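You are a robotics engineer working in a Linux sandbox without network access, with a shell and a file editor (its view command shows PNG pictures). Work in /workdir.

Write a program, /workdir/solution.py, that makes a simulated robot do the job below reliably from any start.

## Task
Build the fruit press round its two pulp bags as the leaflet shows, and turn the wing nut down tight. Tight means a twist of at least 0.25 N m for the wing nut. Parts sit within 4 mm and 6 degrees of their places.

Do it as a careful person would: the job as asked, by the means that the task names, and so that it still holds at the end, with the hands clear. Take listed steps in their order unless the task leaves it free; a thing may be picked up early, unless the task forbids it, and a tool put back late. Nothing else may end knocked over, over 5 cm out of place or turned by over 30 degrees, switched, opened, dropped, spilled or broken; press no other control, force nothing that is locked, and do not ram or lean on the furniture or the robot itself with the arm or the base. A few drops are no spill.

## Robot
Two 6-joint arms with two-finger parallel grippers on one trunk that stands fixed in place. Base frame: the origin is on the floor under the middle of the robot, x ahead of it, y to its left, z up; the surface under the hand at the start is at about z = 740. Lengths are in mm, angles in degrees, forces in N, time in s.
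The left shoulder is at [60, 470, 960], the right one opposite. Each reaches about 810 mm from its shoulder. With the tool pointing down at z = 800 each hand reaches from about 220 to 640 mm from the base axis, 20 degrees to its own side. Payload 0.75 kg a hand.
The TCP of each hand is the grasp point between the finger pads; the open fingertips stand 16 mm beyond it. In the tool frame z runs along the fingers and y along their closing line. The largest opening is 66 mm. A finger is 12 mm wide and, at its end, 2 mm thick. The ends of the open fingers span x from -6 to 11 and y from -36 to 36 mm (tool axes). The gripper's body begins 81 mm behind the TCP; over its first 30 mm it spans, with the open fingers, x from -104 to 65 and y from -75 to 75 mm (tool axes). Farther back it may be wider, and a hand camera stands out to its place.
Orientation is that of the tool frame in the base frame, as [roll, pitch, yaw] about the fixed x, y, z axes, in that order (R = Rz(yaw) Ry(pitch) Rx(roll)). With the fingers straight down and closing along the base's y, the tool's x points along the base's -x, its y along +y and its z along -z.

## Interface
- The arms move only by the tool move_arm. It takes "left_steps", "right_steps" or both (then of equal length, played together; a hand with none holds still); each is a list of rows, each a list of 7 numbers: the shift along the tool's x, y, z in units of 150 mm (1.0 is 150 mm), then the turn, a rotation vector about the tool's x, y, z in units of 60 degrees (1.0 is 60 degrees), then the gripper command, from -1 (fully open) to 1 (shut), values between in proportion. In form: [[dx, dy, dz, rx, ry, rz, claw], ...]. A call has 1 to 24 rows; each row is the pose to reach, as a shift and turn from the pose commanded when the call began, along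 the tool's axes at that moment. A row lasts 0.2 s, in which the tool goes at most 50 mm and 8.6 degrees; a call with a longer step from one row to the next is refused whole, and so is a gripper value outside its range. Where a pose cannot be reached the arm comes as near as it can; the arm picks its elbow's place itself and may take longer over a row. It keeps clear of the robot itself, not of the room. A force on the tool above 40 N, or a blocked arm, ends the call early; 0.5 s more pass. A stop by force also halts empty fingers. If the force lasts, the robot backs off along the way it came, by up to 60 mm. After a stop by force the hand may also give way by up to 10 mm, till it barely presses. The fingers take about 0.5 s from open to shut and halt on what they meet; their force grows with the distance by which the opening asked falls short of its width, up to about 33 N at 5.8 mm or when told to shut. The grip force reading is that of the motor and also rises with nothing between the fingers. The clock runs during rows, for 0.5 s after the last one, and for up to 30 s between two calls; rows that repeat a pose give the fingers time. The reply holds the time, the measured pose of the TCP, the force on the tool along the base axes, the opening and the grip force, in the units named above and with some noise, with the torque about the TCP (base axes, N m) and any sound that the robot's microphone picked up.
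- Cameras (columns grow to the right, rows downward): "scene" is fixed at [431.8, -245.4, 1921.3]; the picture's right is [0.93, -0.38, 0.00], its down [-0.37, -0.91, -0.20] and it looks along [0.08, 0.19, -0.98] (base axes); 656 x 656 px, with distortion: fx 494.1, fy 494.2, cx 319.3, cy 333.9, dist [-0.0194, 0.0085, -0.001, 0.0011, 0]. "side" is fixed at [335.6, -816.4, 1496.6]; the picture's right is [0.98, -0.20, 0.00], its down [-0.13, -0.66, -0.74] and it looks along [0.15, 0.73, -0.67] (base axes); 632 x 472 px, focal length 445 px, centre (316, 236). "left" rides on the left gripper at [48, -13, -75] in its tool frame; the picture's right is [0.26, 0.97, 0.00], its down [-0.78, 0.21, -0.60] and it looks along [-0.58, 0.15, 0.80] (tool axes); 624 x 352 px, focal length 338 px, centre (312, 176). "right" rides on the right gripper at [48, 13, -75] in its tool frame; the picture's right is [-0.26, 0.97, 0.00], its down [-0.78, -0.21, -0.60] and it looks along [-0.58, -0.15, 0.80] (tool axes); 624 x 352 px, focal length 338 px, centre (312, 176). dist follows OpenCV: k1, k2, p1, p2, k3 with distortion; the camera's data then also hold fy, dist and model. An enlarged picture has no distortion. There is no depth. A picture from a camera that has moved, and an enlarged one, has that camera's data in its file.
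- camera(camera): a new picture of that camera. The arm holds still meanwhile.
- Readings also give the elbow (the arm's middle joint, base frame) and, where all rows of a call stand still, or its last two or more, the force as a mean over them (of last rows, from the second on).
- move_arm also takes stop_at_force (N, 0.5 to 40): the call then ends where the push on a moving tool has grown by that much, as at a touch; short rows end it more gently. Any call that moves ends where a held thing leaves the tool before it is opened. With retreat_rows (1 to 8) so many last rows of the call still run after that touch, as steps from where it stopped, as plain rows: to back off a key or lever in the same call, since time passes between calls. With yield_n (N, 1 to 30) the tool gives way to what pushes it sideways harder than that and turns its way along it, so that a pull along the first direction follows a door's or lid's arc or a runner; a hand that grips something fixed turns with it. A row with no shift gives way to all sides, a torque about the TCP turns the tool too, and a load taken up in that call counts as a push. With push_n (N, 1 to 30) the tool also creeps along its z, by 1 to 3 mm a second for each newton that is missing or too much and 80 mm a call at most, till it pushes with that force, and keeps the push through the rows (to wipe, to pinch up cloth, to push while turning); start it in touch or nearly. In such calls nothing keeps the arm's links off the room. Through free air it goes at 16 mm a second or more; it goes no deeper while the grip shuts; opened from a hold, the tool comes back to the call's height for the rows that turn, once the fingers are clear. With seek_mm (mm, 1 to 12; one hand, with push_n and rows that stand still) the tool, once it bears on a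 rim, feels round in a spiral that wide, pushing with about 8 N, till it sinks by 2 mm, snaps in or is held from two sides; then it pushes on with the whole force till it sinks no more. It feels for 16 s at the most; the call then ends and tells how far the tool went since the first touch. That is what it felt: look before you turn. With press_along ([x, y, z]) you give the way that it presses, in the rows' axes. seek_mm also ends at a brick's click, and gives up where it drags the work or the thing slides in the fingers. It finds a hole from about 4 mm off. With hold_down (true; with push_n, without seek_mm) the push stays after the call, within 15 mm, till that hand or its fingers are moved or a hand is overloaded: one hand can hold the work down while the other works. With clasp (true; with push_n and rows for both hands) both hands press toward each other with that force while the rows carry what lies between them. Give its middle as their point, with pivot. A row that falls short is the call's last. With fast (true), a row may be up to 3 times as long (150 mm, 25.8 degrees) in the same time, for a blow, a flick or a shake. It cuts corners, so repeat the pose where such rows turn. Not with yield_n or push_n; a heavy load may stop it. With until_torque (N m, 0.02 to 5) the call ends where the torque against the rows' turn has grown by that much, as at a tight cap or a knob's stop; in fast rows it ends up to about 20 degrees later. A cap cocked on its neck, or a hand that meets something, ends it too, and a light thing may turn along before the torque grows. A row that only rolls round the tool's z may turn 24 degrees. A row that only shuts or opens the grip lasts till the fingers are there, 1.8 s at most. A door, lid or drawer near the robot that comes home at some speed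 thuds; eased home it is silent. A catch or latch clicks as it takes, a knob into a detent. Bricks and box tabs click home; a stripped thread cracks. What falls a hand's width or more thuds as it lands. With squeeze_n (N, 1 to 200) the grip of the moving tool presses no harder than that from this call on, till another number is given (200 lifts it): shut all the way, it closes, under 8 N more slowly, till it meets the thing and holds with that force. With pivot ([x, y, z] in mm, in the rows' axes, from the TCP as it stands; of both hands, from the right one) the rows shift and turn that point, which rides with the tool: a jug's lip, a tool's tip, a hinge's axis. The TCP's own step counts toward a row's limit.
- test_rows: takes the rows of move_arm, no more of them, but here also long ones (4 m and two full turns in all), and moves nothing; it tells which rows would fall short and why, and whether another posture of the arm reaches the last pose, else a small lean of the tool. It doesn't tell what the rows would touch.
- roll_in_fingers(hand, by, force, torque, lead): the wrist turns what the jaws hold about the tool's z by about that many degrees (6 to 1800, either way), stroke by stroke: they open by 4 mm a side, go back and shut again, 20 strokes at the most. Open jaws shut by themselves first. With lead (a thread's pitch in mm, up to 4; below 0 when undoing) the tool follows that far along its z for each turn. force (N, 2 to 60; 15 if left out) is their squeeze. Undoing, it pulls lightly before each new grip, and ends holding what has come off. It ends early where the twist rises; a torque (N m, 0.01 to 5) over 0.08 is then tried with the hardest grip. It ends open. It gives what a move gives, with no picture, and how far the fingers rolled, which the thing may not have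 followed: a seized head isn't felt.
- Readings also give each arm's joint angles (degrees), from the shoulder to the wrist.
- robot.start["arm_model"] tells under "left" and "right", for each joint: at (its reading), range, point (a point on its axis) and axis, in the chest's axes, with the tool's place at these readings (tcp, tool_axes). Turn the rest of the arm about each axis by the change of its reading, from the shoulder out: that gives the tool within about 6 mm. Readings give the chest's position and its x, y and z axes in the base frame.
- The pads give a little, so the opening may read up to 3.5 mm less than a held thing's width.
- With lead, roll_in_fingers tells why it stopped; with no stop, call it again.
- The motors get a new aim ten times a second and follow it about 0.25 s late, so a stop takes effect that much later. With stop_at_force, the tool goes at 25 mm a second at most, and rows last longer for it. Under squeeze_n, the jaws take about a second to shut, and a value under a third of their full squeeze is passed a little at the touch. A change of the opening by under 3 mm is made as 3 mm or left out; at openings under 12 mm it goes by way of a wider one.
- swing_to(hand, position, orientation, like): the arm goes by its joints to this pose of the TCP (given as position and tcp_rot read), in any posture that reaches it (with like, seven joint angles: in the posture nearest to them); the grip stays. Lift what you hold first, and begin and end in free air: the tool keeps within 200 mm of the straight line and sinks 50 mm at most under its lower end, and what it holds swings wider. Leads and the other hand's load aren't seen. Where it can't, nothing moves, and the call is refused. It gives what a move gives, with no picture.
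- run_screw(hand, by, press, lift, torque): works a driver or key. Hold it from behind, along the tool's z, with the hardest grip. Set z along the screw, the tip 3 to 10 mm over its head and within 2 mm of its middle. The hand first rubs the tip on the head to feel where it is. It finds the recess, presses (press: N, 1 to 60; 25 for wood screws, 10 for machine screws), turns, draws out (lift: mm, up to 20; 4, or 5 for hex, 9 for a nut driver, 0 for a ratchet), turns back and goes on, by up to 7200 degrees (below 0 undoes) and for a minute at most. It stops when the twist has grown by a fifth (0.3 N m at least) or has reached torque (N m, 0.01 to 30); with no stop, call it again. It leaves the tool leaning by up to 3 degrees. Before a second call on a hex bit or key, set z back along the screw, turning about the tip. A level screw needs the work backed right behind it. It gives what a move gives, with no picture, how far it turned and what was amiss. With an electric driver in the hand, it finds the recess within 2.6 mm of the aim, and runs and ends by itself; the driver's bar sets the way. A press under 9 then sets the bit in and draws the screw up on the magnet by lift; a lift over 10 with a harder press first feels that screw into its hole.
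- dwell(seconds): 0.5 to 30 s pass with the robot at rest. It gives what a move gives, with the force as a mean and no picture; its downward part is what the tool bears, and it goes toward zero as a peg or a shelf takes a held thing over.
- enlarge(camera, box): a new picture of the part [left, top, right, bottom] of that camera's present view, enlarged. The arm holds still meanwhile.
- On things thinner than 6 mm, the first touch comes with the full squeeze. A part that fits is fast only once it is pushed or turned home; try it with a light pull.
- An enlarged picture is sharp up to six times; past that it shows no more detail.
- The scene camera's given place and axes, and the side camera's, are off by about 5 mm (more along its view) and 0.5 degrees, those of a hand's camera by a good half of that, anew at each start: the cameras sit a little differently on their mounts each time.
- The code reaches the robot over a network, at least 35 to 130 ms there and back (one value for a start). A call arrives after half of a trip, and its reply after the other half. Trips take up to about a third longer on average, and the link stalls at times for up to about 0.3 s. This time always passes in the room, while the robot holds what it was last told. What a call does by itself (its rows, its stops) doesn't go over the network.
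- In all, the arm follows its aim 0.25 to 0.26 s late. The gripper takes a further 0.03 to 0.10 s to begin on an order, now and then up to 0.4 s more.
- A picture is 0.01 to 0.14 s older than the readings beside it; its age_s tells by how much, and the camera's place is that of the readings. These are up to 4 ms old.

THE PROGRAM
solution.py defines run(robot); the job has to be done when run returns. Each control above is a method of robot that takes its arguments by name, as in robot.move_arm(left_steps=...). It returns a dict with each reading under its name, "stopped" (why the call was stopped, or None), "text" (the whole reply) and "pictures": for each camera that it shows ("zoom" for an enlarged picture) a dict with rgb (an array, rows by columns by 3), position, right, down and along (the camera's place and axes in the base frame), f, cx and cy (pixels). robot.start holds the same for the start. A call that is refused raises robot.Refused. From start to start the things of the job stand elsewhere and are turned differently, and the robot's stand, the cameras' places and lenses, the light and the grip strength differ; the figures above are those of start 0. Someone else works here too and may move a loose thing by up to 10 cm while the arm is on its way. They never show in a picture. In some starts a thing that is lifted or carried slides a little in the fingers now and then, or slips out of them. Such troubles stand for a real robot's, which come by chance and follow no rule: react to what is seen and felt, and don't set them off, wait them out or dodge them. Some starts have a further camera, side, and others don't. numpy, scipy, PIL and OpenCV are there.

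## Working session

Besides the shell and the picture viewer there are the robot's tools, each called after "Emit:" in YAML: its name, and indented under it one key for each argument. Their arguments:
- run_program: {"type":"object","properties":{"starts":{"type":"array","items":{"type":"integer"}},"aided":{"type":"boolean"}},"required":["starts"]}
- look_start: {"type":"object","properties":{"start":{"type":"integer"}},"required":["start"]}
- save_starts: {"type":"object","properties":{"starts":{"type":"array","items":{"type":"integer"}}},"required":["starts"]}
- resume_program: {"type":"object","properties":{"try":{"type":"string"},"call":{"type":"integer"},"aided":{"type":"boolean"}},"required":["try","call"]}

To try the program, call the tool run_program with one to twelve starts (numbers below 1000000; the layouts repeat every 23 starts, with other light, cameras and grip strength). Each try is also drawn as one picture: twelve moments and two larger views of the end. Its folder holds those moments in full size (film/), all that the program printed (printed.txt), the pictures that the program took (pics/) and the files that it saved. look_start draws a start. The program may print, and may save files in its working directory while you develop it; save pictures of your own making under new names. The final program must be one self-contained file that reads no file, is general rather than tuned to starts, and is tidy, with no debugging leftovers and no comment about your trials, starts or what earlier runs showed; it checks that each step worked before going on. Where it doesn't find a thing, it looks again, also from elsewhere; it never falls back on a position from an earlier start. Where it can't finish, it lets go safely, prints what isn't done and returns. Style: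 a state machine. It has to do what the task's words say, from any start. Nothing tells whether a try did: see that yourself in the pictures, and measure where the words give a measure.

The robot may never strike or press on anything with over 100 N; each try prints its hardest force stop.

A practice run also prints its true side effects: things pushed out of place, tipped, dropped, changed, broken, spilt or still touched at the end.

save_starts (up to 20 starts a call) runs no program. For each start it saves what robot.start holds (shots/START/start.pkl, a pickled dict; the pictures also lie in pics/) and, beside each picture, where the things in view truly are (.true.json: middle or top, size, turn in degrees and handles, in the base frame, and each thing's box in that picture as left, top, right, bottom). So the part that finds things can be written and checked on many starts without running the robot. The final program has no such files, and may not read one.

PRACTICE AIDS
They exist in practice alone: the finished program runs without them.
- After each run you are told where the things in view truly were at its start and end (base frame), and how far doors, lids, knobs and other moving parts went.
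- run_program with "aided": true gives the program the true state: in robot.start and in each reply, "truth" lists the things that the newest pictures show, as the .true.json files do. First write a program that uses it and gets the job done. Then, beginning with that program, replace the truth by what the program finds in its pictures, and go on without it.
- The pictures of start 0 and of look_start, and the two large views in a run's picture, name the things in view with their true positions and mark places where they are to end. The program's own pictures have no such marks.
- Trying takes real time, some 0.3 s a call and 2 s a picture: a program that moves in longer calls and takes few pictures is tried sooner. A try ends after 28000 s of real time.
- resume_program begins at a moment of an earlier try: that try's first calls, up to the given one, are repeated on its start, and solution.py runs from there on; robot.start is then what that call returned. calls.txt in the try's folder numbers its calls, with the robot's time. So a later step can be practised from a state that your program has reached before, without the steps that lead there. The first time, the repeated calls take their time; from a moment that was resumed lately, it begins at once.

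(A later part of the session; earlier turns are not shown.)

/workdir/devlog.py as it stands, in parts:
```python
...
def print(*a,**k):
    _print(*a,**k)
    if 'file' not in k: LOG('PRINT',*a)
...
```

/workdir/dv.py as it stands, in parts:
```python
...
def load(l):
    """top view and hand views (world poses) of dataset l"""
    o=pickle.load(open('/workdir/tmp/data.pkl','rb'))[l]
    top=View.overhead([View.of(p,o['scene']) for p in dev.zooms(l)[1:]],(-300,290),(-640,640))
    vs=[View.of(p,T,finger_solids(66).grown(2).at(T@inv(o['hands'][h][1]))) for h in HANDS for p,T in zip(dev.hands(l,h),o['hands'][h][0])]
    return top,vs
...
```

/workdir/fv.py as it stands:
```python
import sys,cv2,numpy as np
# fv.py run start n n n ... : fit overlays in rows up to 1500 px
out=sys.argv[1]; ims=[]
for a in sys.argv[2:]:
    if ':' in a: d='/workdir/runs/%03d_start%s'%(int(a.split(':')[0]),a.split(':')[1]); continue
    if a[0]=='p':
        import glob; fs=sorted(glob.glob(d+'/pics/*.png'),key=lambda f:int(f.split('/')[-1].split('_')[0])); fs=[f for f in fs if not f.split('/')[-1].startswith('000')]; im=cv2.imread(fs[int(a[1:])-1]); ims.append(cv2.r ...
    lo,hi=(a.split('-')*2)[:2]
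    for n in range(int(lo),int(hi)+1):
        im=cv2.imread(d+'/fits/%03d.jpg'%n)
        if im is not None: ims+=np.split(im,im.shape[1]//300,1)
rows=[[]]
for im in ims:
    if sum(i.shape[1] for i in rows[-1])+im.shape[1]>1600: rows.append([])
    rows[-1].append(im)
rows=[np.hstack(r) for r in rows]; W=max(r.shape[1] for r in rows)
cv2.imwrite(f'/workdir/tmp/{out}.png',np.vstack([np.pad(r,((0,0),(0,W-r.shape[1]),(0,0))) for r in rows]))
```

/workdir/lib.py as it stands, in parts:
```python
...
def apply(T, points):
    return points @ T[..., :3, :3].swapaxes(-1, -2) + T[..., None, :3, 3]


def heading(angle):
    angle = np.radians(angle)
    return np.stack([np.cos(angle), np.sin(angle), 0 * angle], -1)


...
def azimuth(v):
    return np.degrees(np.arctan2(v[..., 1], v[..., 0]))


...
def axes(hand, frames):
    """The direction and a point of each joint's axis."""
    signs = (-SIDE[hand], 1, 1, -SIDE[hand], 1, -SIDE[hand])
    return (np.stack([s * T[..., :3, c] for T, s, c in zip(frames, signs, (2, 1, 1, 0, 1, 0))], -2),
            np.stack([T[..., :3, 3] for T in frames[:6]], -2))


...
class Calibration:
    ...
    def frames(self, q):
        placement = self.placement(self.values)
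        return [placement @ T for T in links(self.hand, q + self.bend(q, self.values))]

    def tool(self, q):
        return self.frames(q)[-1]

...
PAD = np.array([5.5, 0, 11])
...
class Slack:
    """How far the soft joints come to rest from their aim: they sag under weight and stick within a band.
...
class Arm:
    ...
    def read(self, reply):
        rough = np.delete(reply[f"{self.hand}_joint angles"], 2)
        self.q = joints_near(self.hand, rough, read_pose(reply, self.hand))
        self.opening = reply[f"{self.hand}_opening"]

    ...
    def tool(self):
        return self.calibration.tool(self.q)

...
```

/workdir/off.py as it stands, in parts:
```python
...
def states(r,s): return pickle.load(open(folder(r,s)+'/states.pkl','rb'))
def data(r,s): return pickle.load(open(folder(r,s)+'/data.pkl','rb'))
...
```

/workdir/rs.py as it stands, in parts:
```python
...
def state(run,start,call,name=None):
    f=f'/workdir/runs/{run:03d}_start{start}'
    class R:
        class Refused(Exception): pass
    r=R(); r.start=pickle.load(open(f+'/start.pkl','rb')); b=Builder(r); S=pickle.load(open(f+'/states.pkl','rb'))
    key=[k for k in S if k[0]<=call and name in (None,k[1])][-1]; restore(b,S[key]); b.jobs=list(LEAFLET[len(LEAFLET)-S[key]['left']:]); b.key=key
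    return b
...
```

```bash
cd /workdir; W=170 ./lg 25 112 792 820 | grep -E "fit|HAND|PUT"; ls runs/025_start112 | head -30
```

```text
938s c792 PRINT PUT: the hoop does not go into its place
941s c796 fit118 look_in_hand hoop q0.72 views [276,277] d [0.2 0.9 0 1.2 0.7 0.3] at [2.6 3.6 1000.3]
941s c796 HAND_OVER hoop pass take hoop[-185 -30 920] right w16 pad[32 -55 3] dir[-0.59,0.74,-0.31] q[33 39 86 76 83 -130] way[42 -52 22] then None score -1.8 skew 0
946s c800 fit119 look_in_hand hoop q0.64 views [278,279] d [0.3 0.5 -0.2 0.4 -0.1 0.6] at [-186.4 -28.8 919.4]
955s c805 fit120 close_in hoop q0.71 views [280] d [1 -1.1 0.5 -0.1 -0.6 -0.2] at [-185.4 -29.9 919.9]
956s c807 fit121 close_in hoop q0.72 views [280,281] d [0.9 -0.8 0.3 -0.1 -0.6 -0.2] at [-185.5 -29.7 919.8]
966s c816 fit122 look_in_hand hoop q0.73 views [282,283] d [0 1.3 -1.3 2.1 -0.4 0.7] at [-187.7 -32.2 919.2]
966s c816 PUT hoop put [0 0 907] drop 0 q[40 45 57 46 42 -56] in[[0.0,0.0,35.0],[0.0,0.0,70.0]] back[0 0 70] score 0.2
calls.txt
data.pkl
film
film.png
fits
log.txt
pics
printed.txt
solution.py
start.pkl
states.pkl
survey24.jpg
survey24.pkl
survey387.jpg
survey387.pkl
```

```bash
cd /workdir; W=170 ./lg 24 51 | grep -E "hoop" | head -20 | cut -c1-150
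```

```text
1164s c906 CHOOSE hoop 
1164s c906 PICK hoop take hoop[-125 250 762] left w16 pad[-62 -14 5] dir[0.34,-0.69,-0.64] q[34 31 128 -44 -32 20] way[0 0 70] then None score 7.2 ske
1172s c912 fit134 close_in hoop q0.82 views [334] d [2.6 -1.5 0.3 1.1 0.7 -0 ] at [-122.8 248.6 762.2]
1174s c914 fit135 close_in hoop q0.77 views [334,335] d [1.8 -2.3 -0.1 1.1 -0.1 0.1] at [-123.6 247.8 761.8]
1180s c920 fit136 look_in_hand hoop q0.82 views [336,337] d [-1.5 -1.4 -1.7 0.6 -2.4 -1.1] at [-123.4 246.1 834.6]
1180s c920 CARRY hoop 
1180s c920 PUT hoop put [0 0 907] drop 0 q[45 56 36 28 50 -41] in[[-5.0,15.0,47.0],[-11.0,35.0,109.0]] back[-14 50 47] score -1.2
1199s c931 fit137 measure_load hoop q0.70 views [338,339,340] d [-0.2 -0.6 0.2 -0.1 -0 -0.4] at [-10.4 37.1 1045.2]
1203s c935 fit138 measure_load hoop q0.70 views [341,342,343] d [0 0.4 0.3 0.7 -0.3 -0.4] at [2.1 -0.3 932.7]
1203s c935 RECOVER hoop 
1208s c937 EXAMINE hoop 
1220s c945 CARRY hoop 
1220s c945 PUT hoop put [0 0 907] drop 0 q[46 58 29 23 54 -35] in[[-13.0,9.0,47.0],[-29.0,21.0,109.0]] back[-15 47 50] score -4.1
1234s c948 RECOVER hoop 
1235s c949 EXAMINE hoop 
1250s c955 RECOVER hoop 
1251s c956 CARRY hoop 
1251s c956 LAY_DOWN hoop 
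1264s c963 SURVEY hoop 
1273s c968 RECOVER hoop 
```

```bash
cd /workdir; python fv.py a 24:51 p344 p345 p346 p347 p348 p349 p350 p351; python - <<'E'
import cv2
im=cv2.imread('/workdir/tmp/a.png'); print(im.shape)
E
```

```text
(900, 1500, 3)Traceback (most recent call last):
  File "/workdir/fv.py", line 7, in <module>
    import glob; fs=sorted(glob.glob(d+'/pics/*.png'),key=lambda f:int(f.split('/')[-1].split('_')[0])); fs=[f for f in fs if not f.split('/')[-1].startswith('000')]; im=cv2.imread(fs[int(a[1:])-1]); ims.append(cv2.resize(im,(im.shape[1]*300//im.shape[0],300),interpolation=cv2.INTER_AREA)); continue
                                                                                                                                                                                     ~~^^^^^^^^^^^^^^
IndexError: list index out of range
```

View /workdir/tmp/a.png

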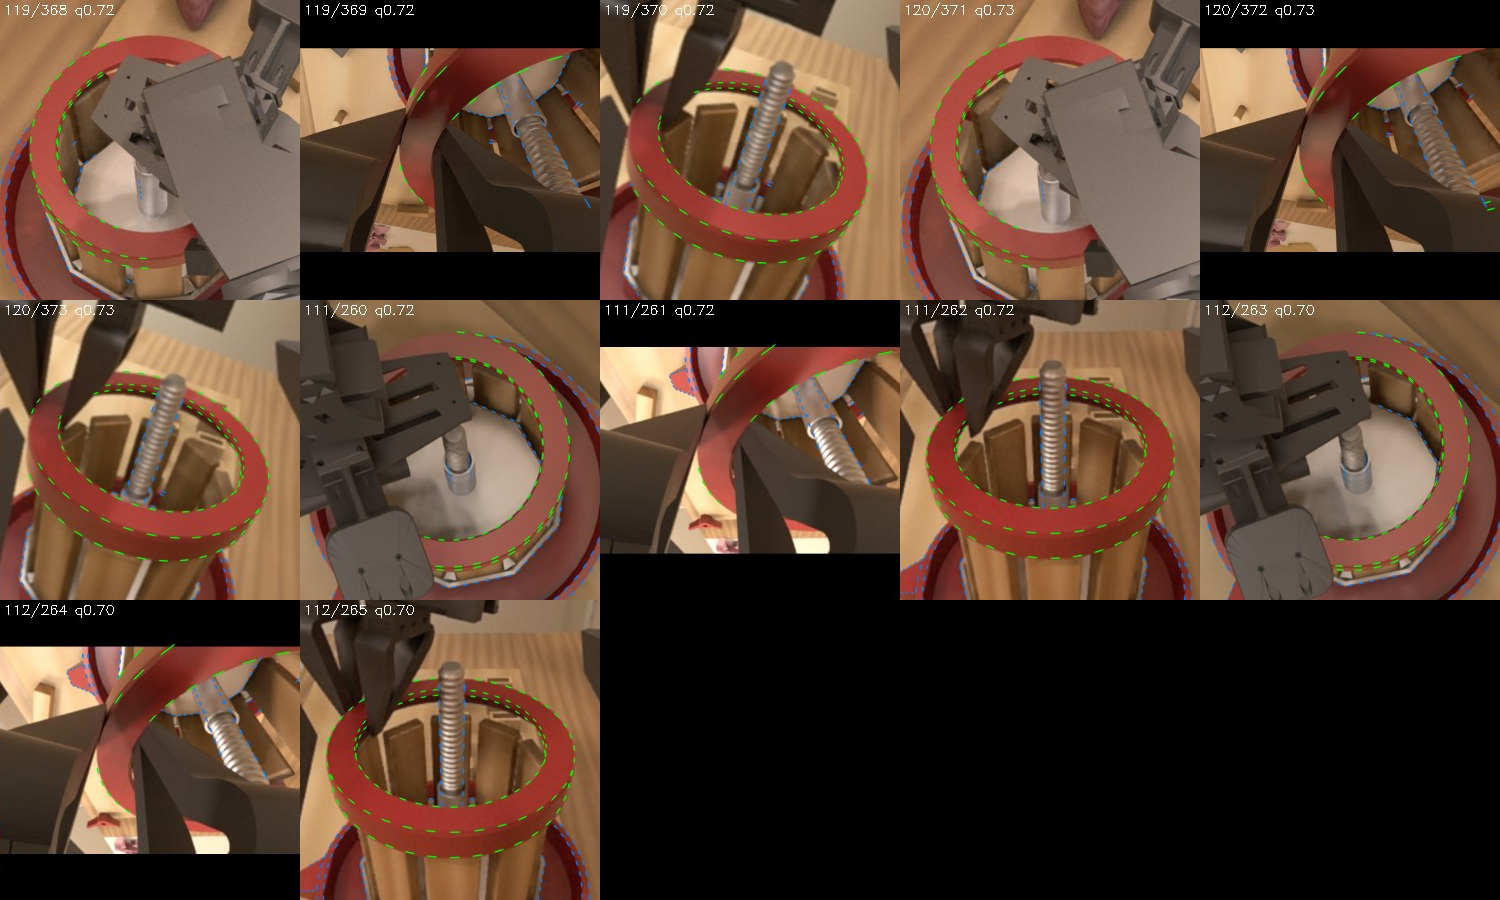

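```bash
cd /workdir; df -h . | tail -1; ls runs/024_start51/ runs/024_start51/pics | head -30 | tr '\n' ' '; ls runs/024_start51/pics | wc -l; ls runs/024_start51/fits | tail -5;  ls runs/025_start114/pics | wc -l; python fv.py a 24:51 139-140
```

```text
/dev/vda        252G   13G   69G  16% /
runs/024_start51/: calls.txt data.pkl film film.png fits log.txt pics printed.txt solution.py start.pkl states.pkl survey170.jpg survey170.pkl survey24.jpg survey24.pkl survey311.jpg survey311.pkl survey39.jpg survey39.pkl  runs/024_start51/pics: 000_left.json 000_left.png 000_right.json 000_right.png 000_scene.json 000_scene.png 000_side.json 000_side.png 702
135.jpg
136.jpg
137.jpg
138.jpg
139.jpg
1486[ WARN:0@0.047] global loadsave.cpp:275 findDecoder imread_('/workdir/runs/024_start51/fits/140.jpg'): can't open/read file: check file path/integrity
```

```bash
cd /workdir; python fv.py a 24:51 139 p344 p345 p346 p347
```

```text
(no output)
```

View /workdir/tmp/a.png

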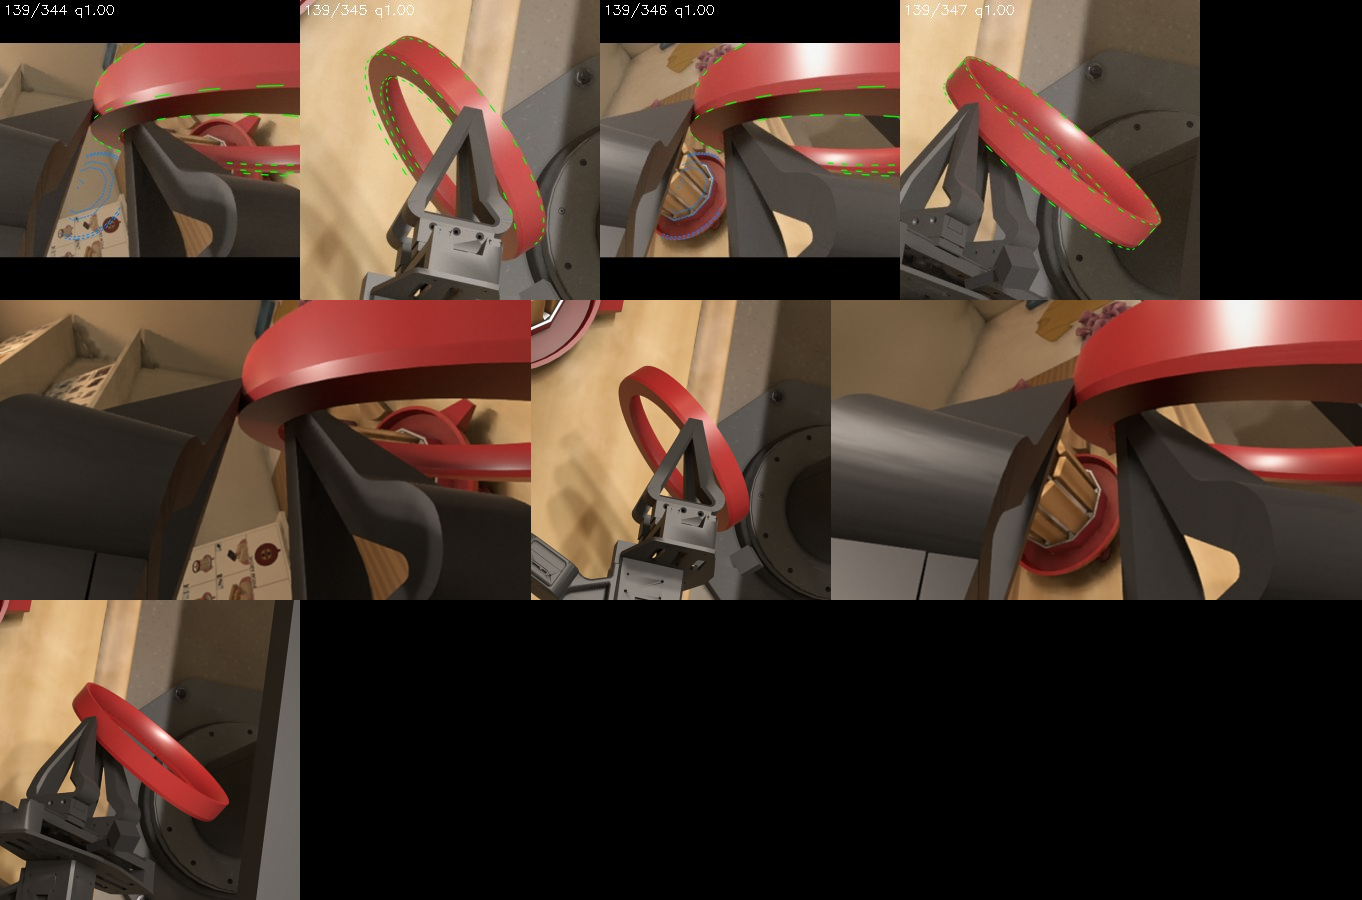

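```bash
cd /workdir; python - <<'E'
import glob,cv2,numpy as np
d='runs/024_start51'
fs=sorted(glob.glob(d+'/pics/*.png'),key=lambda f:int(f.split('/')[-1].split('_')[0])); fs=[f for f in fs if not f.split('/')[-1].startswith('000')]
im=cv2.imread(fs[346]); print(im.shape)
h,w=im.shape[:2]
c=im[int(.24*h):int(.78*h),int(.2*w):int(.8*w)]
cv2.imwrite('tmp/a.png',cv2.resize(c,None,fx=2.2,fy=2.2,interpolation=cv2.INTER_CUBIC))
E
```

```text
(656, 656, 3)
```

View /workdir/tmp/a.png

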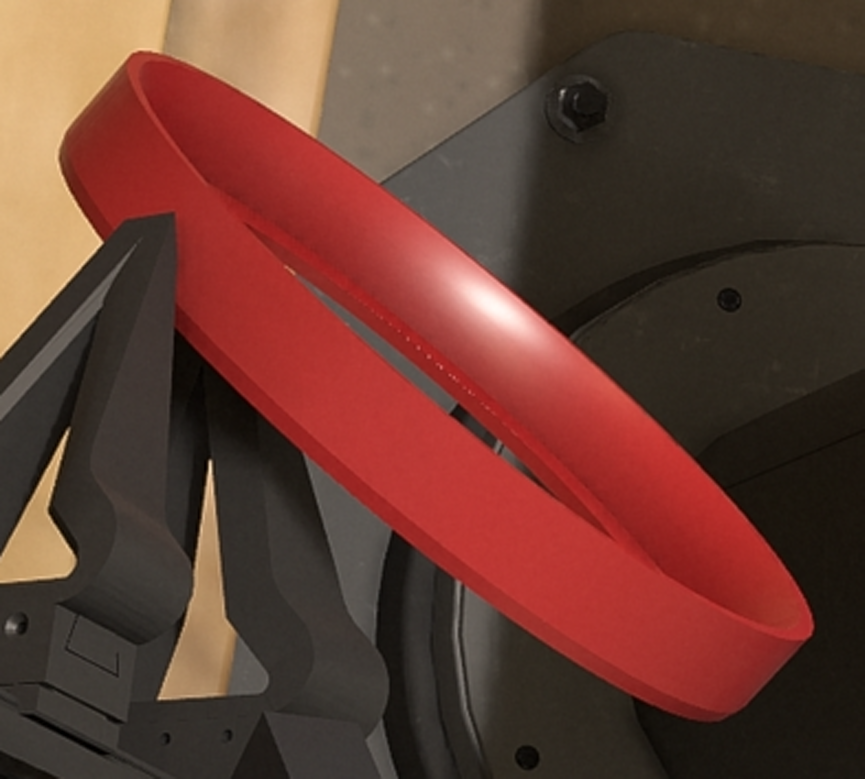

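```bash
cd /workdir; cat rs.py; sed -n 1,208p src/40_arm_model.py
```

```text
"""load a state of a run: b=state(run,start,call)"""
import sys,os,pickle,time,numpy as np,warnings; warnings.simplefilter('ignore')
os.makedirs('/workdir/tmp/rs',exist_ok=True); os.chdir('/workdir/tmp/rs')
exec(compile(open('/workdir/lib.py').read()+open('/workdir/devlog.py').read(),'sol.py','exec'),globals())
print=_print
def state(run,start,call,name=None):
    f=f'/workdir/runs/{run:03d}_start{start}'
    class R:
        class Refused(Exception): pass
    r=R(); r.start=pickle.load(open(f+'/start.pkl','rb')); b=Builder(r); S=pickle.load(open(f+'/states.pkl','rb'))
    key=[k for k in S if k[0]<=call and name in (None,k[1])][-1]; restore(b,S[key]); b.jobs=list(LEAFLET[len(LEAFLET)-S[key]['left']:]); b.key=key
    return b
def show(b):
    g=Grasps.of(b.job.kind); b.rate_grasps()
    for a,v in b.values.items():
        print(a.hand,np.isfinite(v).sum(),'of',len(v),' | '.join(f'{v[i]:.1f} w{g.widths[i]:.0f} pad{apply(g.poses[0,i],PAD[None])[0].round()} dir{g.poses[0,i,:3,2].round(1)} x{g.poses[0,i,:3,0].round(1)}'.replace(' -0.',' 0').replace('. ',' ').replace('  ',' ') for i in ranked(v,60)[::12]))
import glob,json
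def picture(run,start,index):
    fs=[f for f in sorted(glob.glob(f'/workdir/runs/{run:03d}_start{start}/pics/*.png'),key=lambda f:int(f.split('/')[-1].split('_')[0])) if not f.split('/')[-1].startswith('000')]
    p=json.load(open(fs[index-1][:-4]+'.json')); p['rgb']=cv2.imread(fs[index-1])[...,::-1]; p['index']=index; return p
def fit_of(run,start,n):
    f=[f for f in pickle.load(open(f'/workdir/runs/{run:03d}_start{start}/data.pkl','rb'))['fits'] if f['n']==n][0]; views=[]
    for v in f['views']:
        w=View.of(picture(run,start,v['index']),v['T'],Solids(*[a.astype(float) for a in v['cover']])); w.doubt=v['doubt']; views.append(w)
    return f,views,[Part(KIND[k],T) for k,T in f['built']]


# ---------------------------------------------------------------- the arms' geometry

HANDS = ("left", "right")
SIDE = {"left": 1, "right": -1}
OTHER = {"left": "right", "right": "left"}
OFFSET, UPPER_ARM, FOREARM, HAND = 59.55, 300.0, 300.0, 199.75
LOWEST = np.array([-175, -103, 21, -177, -103, -177.0])
HIGHEST = np.array([175, 70, 177, 177, 125, 177.0])
PARKED = np.array([0, -45, 117, 0, 105, 0.0])
FULL_OPENING = 66.0
TRUNK = Solids.union([Solids.box((-250, 212), (-620, 620), (700, 866)),
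                      *(Solids.prism(circle(100, 8) + (60, y), 830, 1010) for y in (-470, 470))])


def links(hand, q):
    """The frames of the six joints and of the tool, in the robot's base frame."""
    side = SIDE[hand]
    T = shift((60, 470 * side, 960))
    frames = []
    for joint, (step, axis) in enumerate((((0, 0, 0), -side * Z), ((0, 0, 0), Y), ((OFFSET, 0, UPPER_ARM), Y),
                                          ((0, 0, 0), -side * X), ((FOREARM, 0, 0), Y), ((0, 0, 0), -side * X))):
        T = T @ pose(rot(np.multiply.outer(q[..., joint] - 90 * (joint == 2), axis)), step)
        frames.append(T)
    return frames + [T @ pose(rot(90 * Y), HAND * X)]


def forward(hand, q):
    return links(hand, q)[-1]


def outreach(q):
    """How far the wrist is from the first joint's axis, near which tool poses no longer fix the posture."""
    upper, fore = np.radians(q[..., 1]), np.radians(q[..., 1] + q[..., 2])
    return OFFSET * np.cos(upper) + UPPER_ARM * np.sin(upper) + FOREARM * np.sin(fore)


def axes(hand, frames):
    """The direction and a point of each joint's axis."""
    signs = (-SIDE[hand], 1, 1, -SIDE[hand], 1, -SIDE[hand])
    return (np.stack([s * T[..., :3, c] for T, s, c in zip(frames, signs, (2, 1, 1, 0, 1, 0))], -2),
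            np.stack([T[..., :3, 3] for T in frames[:6]], -2))


def jacobian(hand, q):
    """Shift of the TCP and turn of the tool for one degree of each joint, along the base axes."""
    frames = links(hand, q)
    axis, point = axes(hand, frames)
    lever = np.radians(np.cross(axis, frames[-1][..., None, :3, 3] - point))
    return np.concatenate([lever, axis], -1).swapaxes(-1, -2)


def gravity(hand, q, load=0.0):
    """The torque (N m) of the links' weight and of a load (kg) at the TCP about each joint."""
    frames = links(hand, q)
    axis, point = axes(hand, frames)
    torque = np.zeros(q.shape)
    for joint, mass, place in ((1, 0.79, (21, 0, 226)), (3, 0.73, (187, 0, 0)), (5, 0.96, (103, 0, 18)),
                               (5, load, (HAND, 0, 0))):
        lever = apply(frames[joint], np.array([place], float)) - point
        moment = lever[..., 0] * axis[..., 1] - lever[..., 1] * axis[..., 0]
        torque[..., :joint + 1] += 9.81e-3 * mass * moment[..., :joint + 1]
    return torque


def inverse(hand, T):
    """Both wrist postures (second last axis) for tool poses in the base frame; NaN beyond reach."""
    side = -SIDE[hand]
    wrist = T[..., :3, 3] - HAND * T[..., :3, 2] - (60, -470 * side, 960)
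    span, upper = np.linalg.norm(wrist, axis=-1), np.hypot(OFFSET, UPPER_ARM)
    crook = np.arctan2(OFFSET, UPPER_ARM)
    waist = np.arctan2(wrist[..., 1], wrist[..., 0])
    with np.errstate(invalid="ignore"):
        shoulder = (np.arccos(wrist[..., 2] / span) - crook
                    - np.arccos((upper ** 2 + span ** 2 - FOREARM ** 2) / (2 * upper * span)))
        elbow = np.pi + crook - np.arccos((upper ** 2 + FOREARM ** 2 - span ** 2) / (2 * upper * FOREARM))
    forearm = (rot(np.multiply.outer(np.degrees(waist), Z))
               @ rot(np.multiply.outer(np.degrees(shoulder + elbow) - 90, Y)))
    M = forearm.swapaxes(-1, -2) @ T[..., :3, :3] @ rot(-90 * Y)
    return np.degrees(np.stack([np.stack([
        side * waist, shoulder, elbow, side * np.arctan2(flip * M[..., 1, 0], -flip * M[..., 2, 0]),
        flip * np.arccos(np.clip(M[..., 0, 0], -1, 1)), side * np.arctan2(flip * M[..., 0, 1], flip * M[..., 0, 2]),
    ], -1) for flip in (1, -1)], -2))


def joints_near(hand, q, T):
    """The joint angles close to q that give the tool pose T (base frame)."""
    for _ in range(3):
        now, J = forward(hand, q), jacobian(hand, q)
        error = np.append(T[:3, 3] - now[:3, 3], twist(T @ inv(now))[3:])
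        q = q + np.linalg.solve(J.T @ J + 0.002 * np.eye(6), J.T @ error)
    return q


class Calibration:
    """Where an arm truly is for its joint readings, learnt from the poses that its camera finds.

    The unknowns are the pose of the arm's base, an offset of each joint, how far the joints
    bend under weight, and the camera's seat on the hand.
    """
    SIGMAS = np.array([11, 11, 4, 0.5, 0.5, 0.9, 0.6, 0.6, 0.8, 3.5, 2.2, 4.5, 0.02, 0.03, 0.1, 0.1,
                       3, 3, 3, 0.35, 0.35, 0.35])
    SCATTER = spread([0.35] * 3 + [0.08] * 3)

    def __init__(self, hand, mount):
        self.hand, self.base, self.given_mount = hand, np.eye(4), mount
        self.values = np.zeros(len(self.SIGMAS))
        self.covariance = spread(self.SIGMAS)
        self.sightings = []

    def placement(self, values):
        shoulder = shift((60, 470 * SIDE[self.hand], 960))
        return self.base @ shoulder @ motion(values[..., :6]) @ inv(shoulder)

    def bend(self, q, values):
        softness = np.zeros(values.shape[:-1] + (6,))
        softness[..., 1:5] = values[..., 12:16]
        return values[..., 6:12] + softness * (gravity(self.hand, q) - [0, 7, 4, 0, 0, 0])

    @property
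    def mount(self):
        return self.given_mount @ motion(self.values[16:])

    def frames(self, q):
        placement = self.placement(self.values)
        return [placement @ T for T in links(self.hand, q + self.bend(q, self.values))]

    def tool(self, q):
        return self.frames(q)[-1]

    def joints(self, T):
        """The readings (two wrist postures) at which the tool has the world pose T; NaN where it cannot."""
        q = inverse(self.hand, inv(self.placement(self.values)) @ T)
        q = (q - self.bend(q, self.values) + 180) % 360 - 180
        return np.where(((q > LOWEST) & (q < HIGHEST)).all(-1, keepdims=True), q, np.nan)

    def camera(self, q):
        """The camera's poses at the readings q, and how they change with each unknown."""
        values = self.values + 1e-3 * np.vstack([np.zeros(len(self.values)), np.eye(len(self.values))])[:, None]
        T = (self.placement(values) @ forward(self.hand, q + self.bend(q, values))
             @ self.given_mount @ motion(values[..., 16:]))
        return T[0], twist(inv(T[0]) @ T[1:]).transpose(1, 2, 0) / 1e-3

    def expect(self, q):
        """The camera's pose at the readings q, with its covariance."""
        T, J = self.camera(q[None])
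        return T[0], J[0] @ self.covariance @ J[0].T + self.SCATTER

    def learn(self, q, T, information):
        weight = information @ np.linalg.inv(np.eye(6) + self.SCATTER @ information)
        self.sightings = self.sightings[:10] + self.sightings[10:][-40:] + [(q, T, weight)]
        readings, found, weights = map(np.array, zip(*self.sightings))
        prior = np.linalg.inv(spread(self.SIGMAS))
        for step in range(3):
            T, J = self.camera(readings)
            error = twist(inv(T) @ found)[..., None]
            misfit = error.swapaxes(1, 2) @ weights @ error
            weighted = J.swapaxes(1, 2) @ weights / (1 + misfit * (step > 0) / 20)
            self.covariance = np.linalg.inv((weighted @ J).sum(0) + prior)
            self.values = self.values + self.covariance @ ((weighted @ error).sum(0)[:, 0] - prior @ self.values)


# ---------------------------------------------------------------- the hands' shape

# The outline of a finger: for each z, from and to which x it goes and its outer face beyond the pad's.
FINGER = np.array([(16, 0.5, 10.5, 2), (0, -6, 11.5, 9), (-35, -19, 17, 23), (-62, -27, 28, 26), (-78, -20, 22, 26)])
FINGER_SLANT = 0.085
PAD = np.array([5.5, 0, 11])


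def finger_points(zs, across):
    """Points on the inner and outer face of the finger on the +y side, with the jaws shut."""
    low, high, outer = (np.interp(-zs, -FINGER[:, 0], FINGER[:, i]) for i in (1, 2, 3))
    return np.array([(x, y, z) for z, a, b, o in zip(zs, low, high, outer)
                     for x in np.linspace(a, b, across) for y in (FINGER_SLANT * (16 - z), o)])


FINGER_SOLID = Solids.union(Solids.hull(finger_points(FINGER[i:i + 2, 0], 2)) for i in range(len(FINGER) - 1))
HAND_SOLID = Solids.union([Solids.box((-33, 30), (-75, 75), (-106, -78)), Solids.box((-104, -33), (-22, 22), (-130, -85)),
                           Solids.box((-36, 30), (-38, 38), (-215, -106)), Solids.box((25, 65), (-25, 25), (-92, -69))])
FOREARM_SOLID = Solids.box((0, FOREARM + 20), (-32, 32), (-32, 32))
UPPER_ARM_SOLID = Solids.box((-40, 80), (-45, 45), (-60, UPPER_ARM + 30))


def finger_solids(opening):
    finger = FINGER_SOLID.at(shift(opening / 2 * Y))
    return finger + finger.at(np.diag([1.0, -1, 1, 1]))


def fill_hand():
    """Balls that fill a gripper with a margin: x, y, z, radius and the side of the jaw that they ride on."""
    dots = np.vstack([finger_points(np.array([16, 10, 3, -5.0]), 2), finger_points(np.array([-14, -24, -34.0]), 3),
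                      finger_points(np.array([-46, -58, -70.0]), 4)])
    balls = [(x, side * y, z, 0.5 + 0.05 * (16 - z), side) for x, y, z in dots for side in (1, -1)]
    balls += [(x, y, -92, 21, 0) for x in (-17, 14) for y in np.linspace(-63, 63, 7)]
    balls += [(x, y, z, 22, 0) for x, z in ((-89, -99), (-92, -117), (-70, -107)) for y in (-9, 9)]
    balls += [(53, y, -80, 18, 0) for y in (-13, 13)]
    return np.array(balls + [(-45, 0, -116, 22, 0), (-5, 0, -120, 33, 0), (0, 0, -155, 47, 0), (0, 0, -195, 41, 0)])


HAND_BALLS = fill_hand()
FOREARM_BALLS = np.array([(x, 0, 0, 38) for x in range(0, 281, 40)], float)


def hand_points(tools, opening):
    """The middles of a gripper's balls, for tool poses and openings."""
    return apply(tools, HAND_BALLS[:, :3] + np.multiply.outer(opening / 2, np.outer(HAND_BALLS[:, 4], Y)))
```

```bash
cd /workdir; cat > tmp/h2.py <<'E'
from rs import *
import sys
for run,st in ((25,100),(25,112),(25,114),(24,61),(25,108),(25,98),(24,55),(24,56),(24,48),(24,72)):
    d=pickle.load(open(f'/workdir/runs/{run:03d}_start{st}/data.pkl','rb'))
    S=pickle.load(open(f'/workdir/runs/{run:03d}_start{st}/states.pkl','rb'))
    sv=[s for s in d['servo'] if s['kind']=='hoop' and s['op']=='glide']
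    L=open(f'/workdir/runs/{run:03d}_start{st}/log.txt').read().split('\n')
    puts=[(float(l.split('s ')[0]),int(l.split(' ')[1][1:])) for l in L if ' PUT hoop' in l]
    print('==',run,st)
    for k,(t0,c0) in enumerate(puts):
        b=state(run,st,c0,'PUT'); arm=b.holder; t1=puts[k+1][0] if k+1<len(puts) else 1e9
        ss=[s for s in sv if t0<s['time']<t1]; out=[]
        for i in range(2,len(ss)):
            s,p=ss[i],ss[i-1]
            if s['free'] or p['free']: continue
            T=arm.calibration.tool(s['q']); Tw=arm.calibration.tool(s['want'])
            if T[2,3]-Tw[2,3]<7: continue
            if i+1<len(ss) and not ss[i+1]['free'] and arm.calibration.tool(ss[i+1]['want'])[2,3]<Tw[2,3]-1: continue
            j=i
            while not ss[j]['free']: j-=1
            f=ss[j]
            tau=((s['q']-s['aim'])-(f['q']-f['aim']))/Slack.SOFTNESS
            fr=arm.calibration.frames(s['q']); ax,pt=axes(arm.hand,fr)
            # candidates: vertical force at points on the ring
            best=[]
            for a in range(0,360,10):
                P=np.array([*(64*heading(a)[:2]),912]); col=np.cross(ax,P-pt)[:,2]/1000
                W=1/(Slack.NOISE*2/Slack.SOFTNESS); F=(col*W)@(tau*W)/((col*W)@(col*W)); best.append((np.linalg.norm((tau-F*col)*W),a,F))
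            r,a,F=min(best); pad=apply(T,PAD[None])[0]
            out.append(f'{(a+180)%360-180}/{F:.0f}N/z{pad[2]:.0f}')
        if out: print('  finger at',azimuth(pad).round(),'dir',T[:3,2].round(1),' '.join(out))
E
timeout 300 ./py tmp/h2.py
```

```text
== 25 100
  finger at 150.0 dir [-0.1 -0.1 -1. ] 130/12N/z913 130/8N/z913 140/7N/z913 110/11N/z918 110/4N/z913 130/8N/z913
  finger at 150.0 dir [-0.1 -0.1 -1. ] -20/9N/z918 30/2N/z918 140/11N/z912 130/11N/z918 140/12N/z918 140/5N/z914
  finger at -177.0 dir [-0.  -0.2 -1. ] 160/9N/z917 150/12N/z912 150/13N/z912 100/1N/z917 160/12N/z912 150/12N/z912
  finger at -177.0 dir [-0.  -0.2 -1. ] 150/13N/z912 150/12N/z911 150/10N/z917 140/4N/z912 -140/2N/z918
  finger at -180.0 dir [-0.  -0.2 -1. ] 160/10N/z919
== 25 112
  finger at 69.0 dir [ 0.6 -0.1 -0.8] 130/10N/z914 20/7N/z912 120/5N/z912 130/4N/z915 40/4N/z911 110/1N/z917
  finger at 164.0 dir [ 0.2  0.7 -0.6] 80/4N/z919 100/4N/z919 -130/8N/z916 100/3N/z919 -140/8N/z916 -140/6N/z916
== 25 114
  finger at -178.0 dir [-0.  -0.2 -1. ] 170/9N/z917 160/5N/z913 150/9N/z917 130/1N/z917 150/5N/z914
  finger at -178.0 dir [-0.  -0.2 -1. ] 160/2N/z918 150/10N/z917 -180/2N/z917 150/6N/z917 150/9N/z918
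  finger at -176.0 dir [-0.  -0.2 -1. ] 150/9N/z917 150/8N/z917 150/10N/z917 -60/8N/z917 150/5N/z915
  finger at -178.0 dir [-0.  -0.2 -1. ] 160/4N/z918 160/10N/z917 150/6N/z917 170/4N/z913 140/5N/z913
  finger at -176.0 dir [-0.  -0.2 -1. ] 140/5N/z917 150/12N/z917 160/9N/z917 160/6N/z917 140/10N/z917 140/5N/z918
  finger at -177.0 dir [-0.  -0.2 -1. ] 130/4N/z914 160/12N/z918 140/6N/z917 150/9N/z918 150/5N/z914 170/2N/z919
  finger at -178.0 dir [-0.  -0.2 -1. ] 160/11N/z914 160/11N/z914 160/5N/z917 170/11N/z918 170/5N/z914 150/9N/z910
== 24 61
  finger at 69.0 dir [ 0.5 -0.1 -0.9] 100/8N/z912 120/9N/z916 140/4N/z935 70/5N/z912 100/4N/z912 120/3N/z919 120/3N/z913
  finger at 67.0 dir [ 0.5 -0.1 -0.9] 130/5N/z916 100/3N/z912 110/3N/z913 50/3N/z913 60/5N/z912 120/3N/z914
  finger at 67.0 dir [ 0.5 -0.1 -0.9] 50/5N/z912 120/8N/z916 100/6N/z912 70/3N/z917 40/4N/z912 120/9N/z913
== 25 108
  finger at 166.0 dir [-0.1 -0.6 -0.8] 100/3N/z911 100/3N/z910 -130/2N/z909
== 25 98
  finger at -177.0 dir [ 0.  -0.5 -0.9] 150/3N/z911
== 24 55
  finger at 165.0 dir [-0.2 -0.6 -0.8] 110/3N/z911 100/1N/z911 130/3N/z910 90/7N/z909 -60/2N/z908
== 24 56
  finger at 26.0 dir [ 0.4 -0.6 -0.6] 20/4N/z911 40/4N/z910 60/6N/z910 50/2N/z908
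== 24 48
  finger at -117.0 dir [ 0.6 -0.4 -0.6] -50/1N/z919
== 24 72
  finger at 12.0 dir [ 0.2 -0.7 -0.7] 70/6N/z919 90/4N/z920
```

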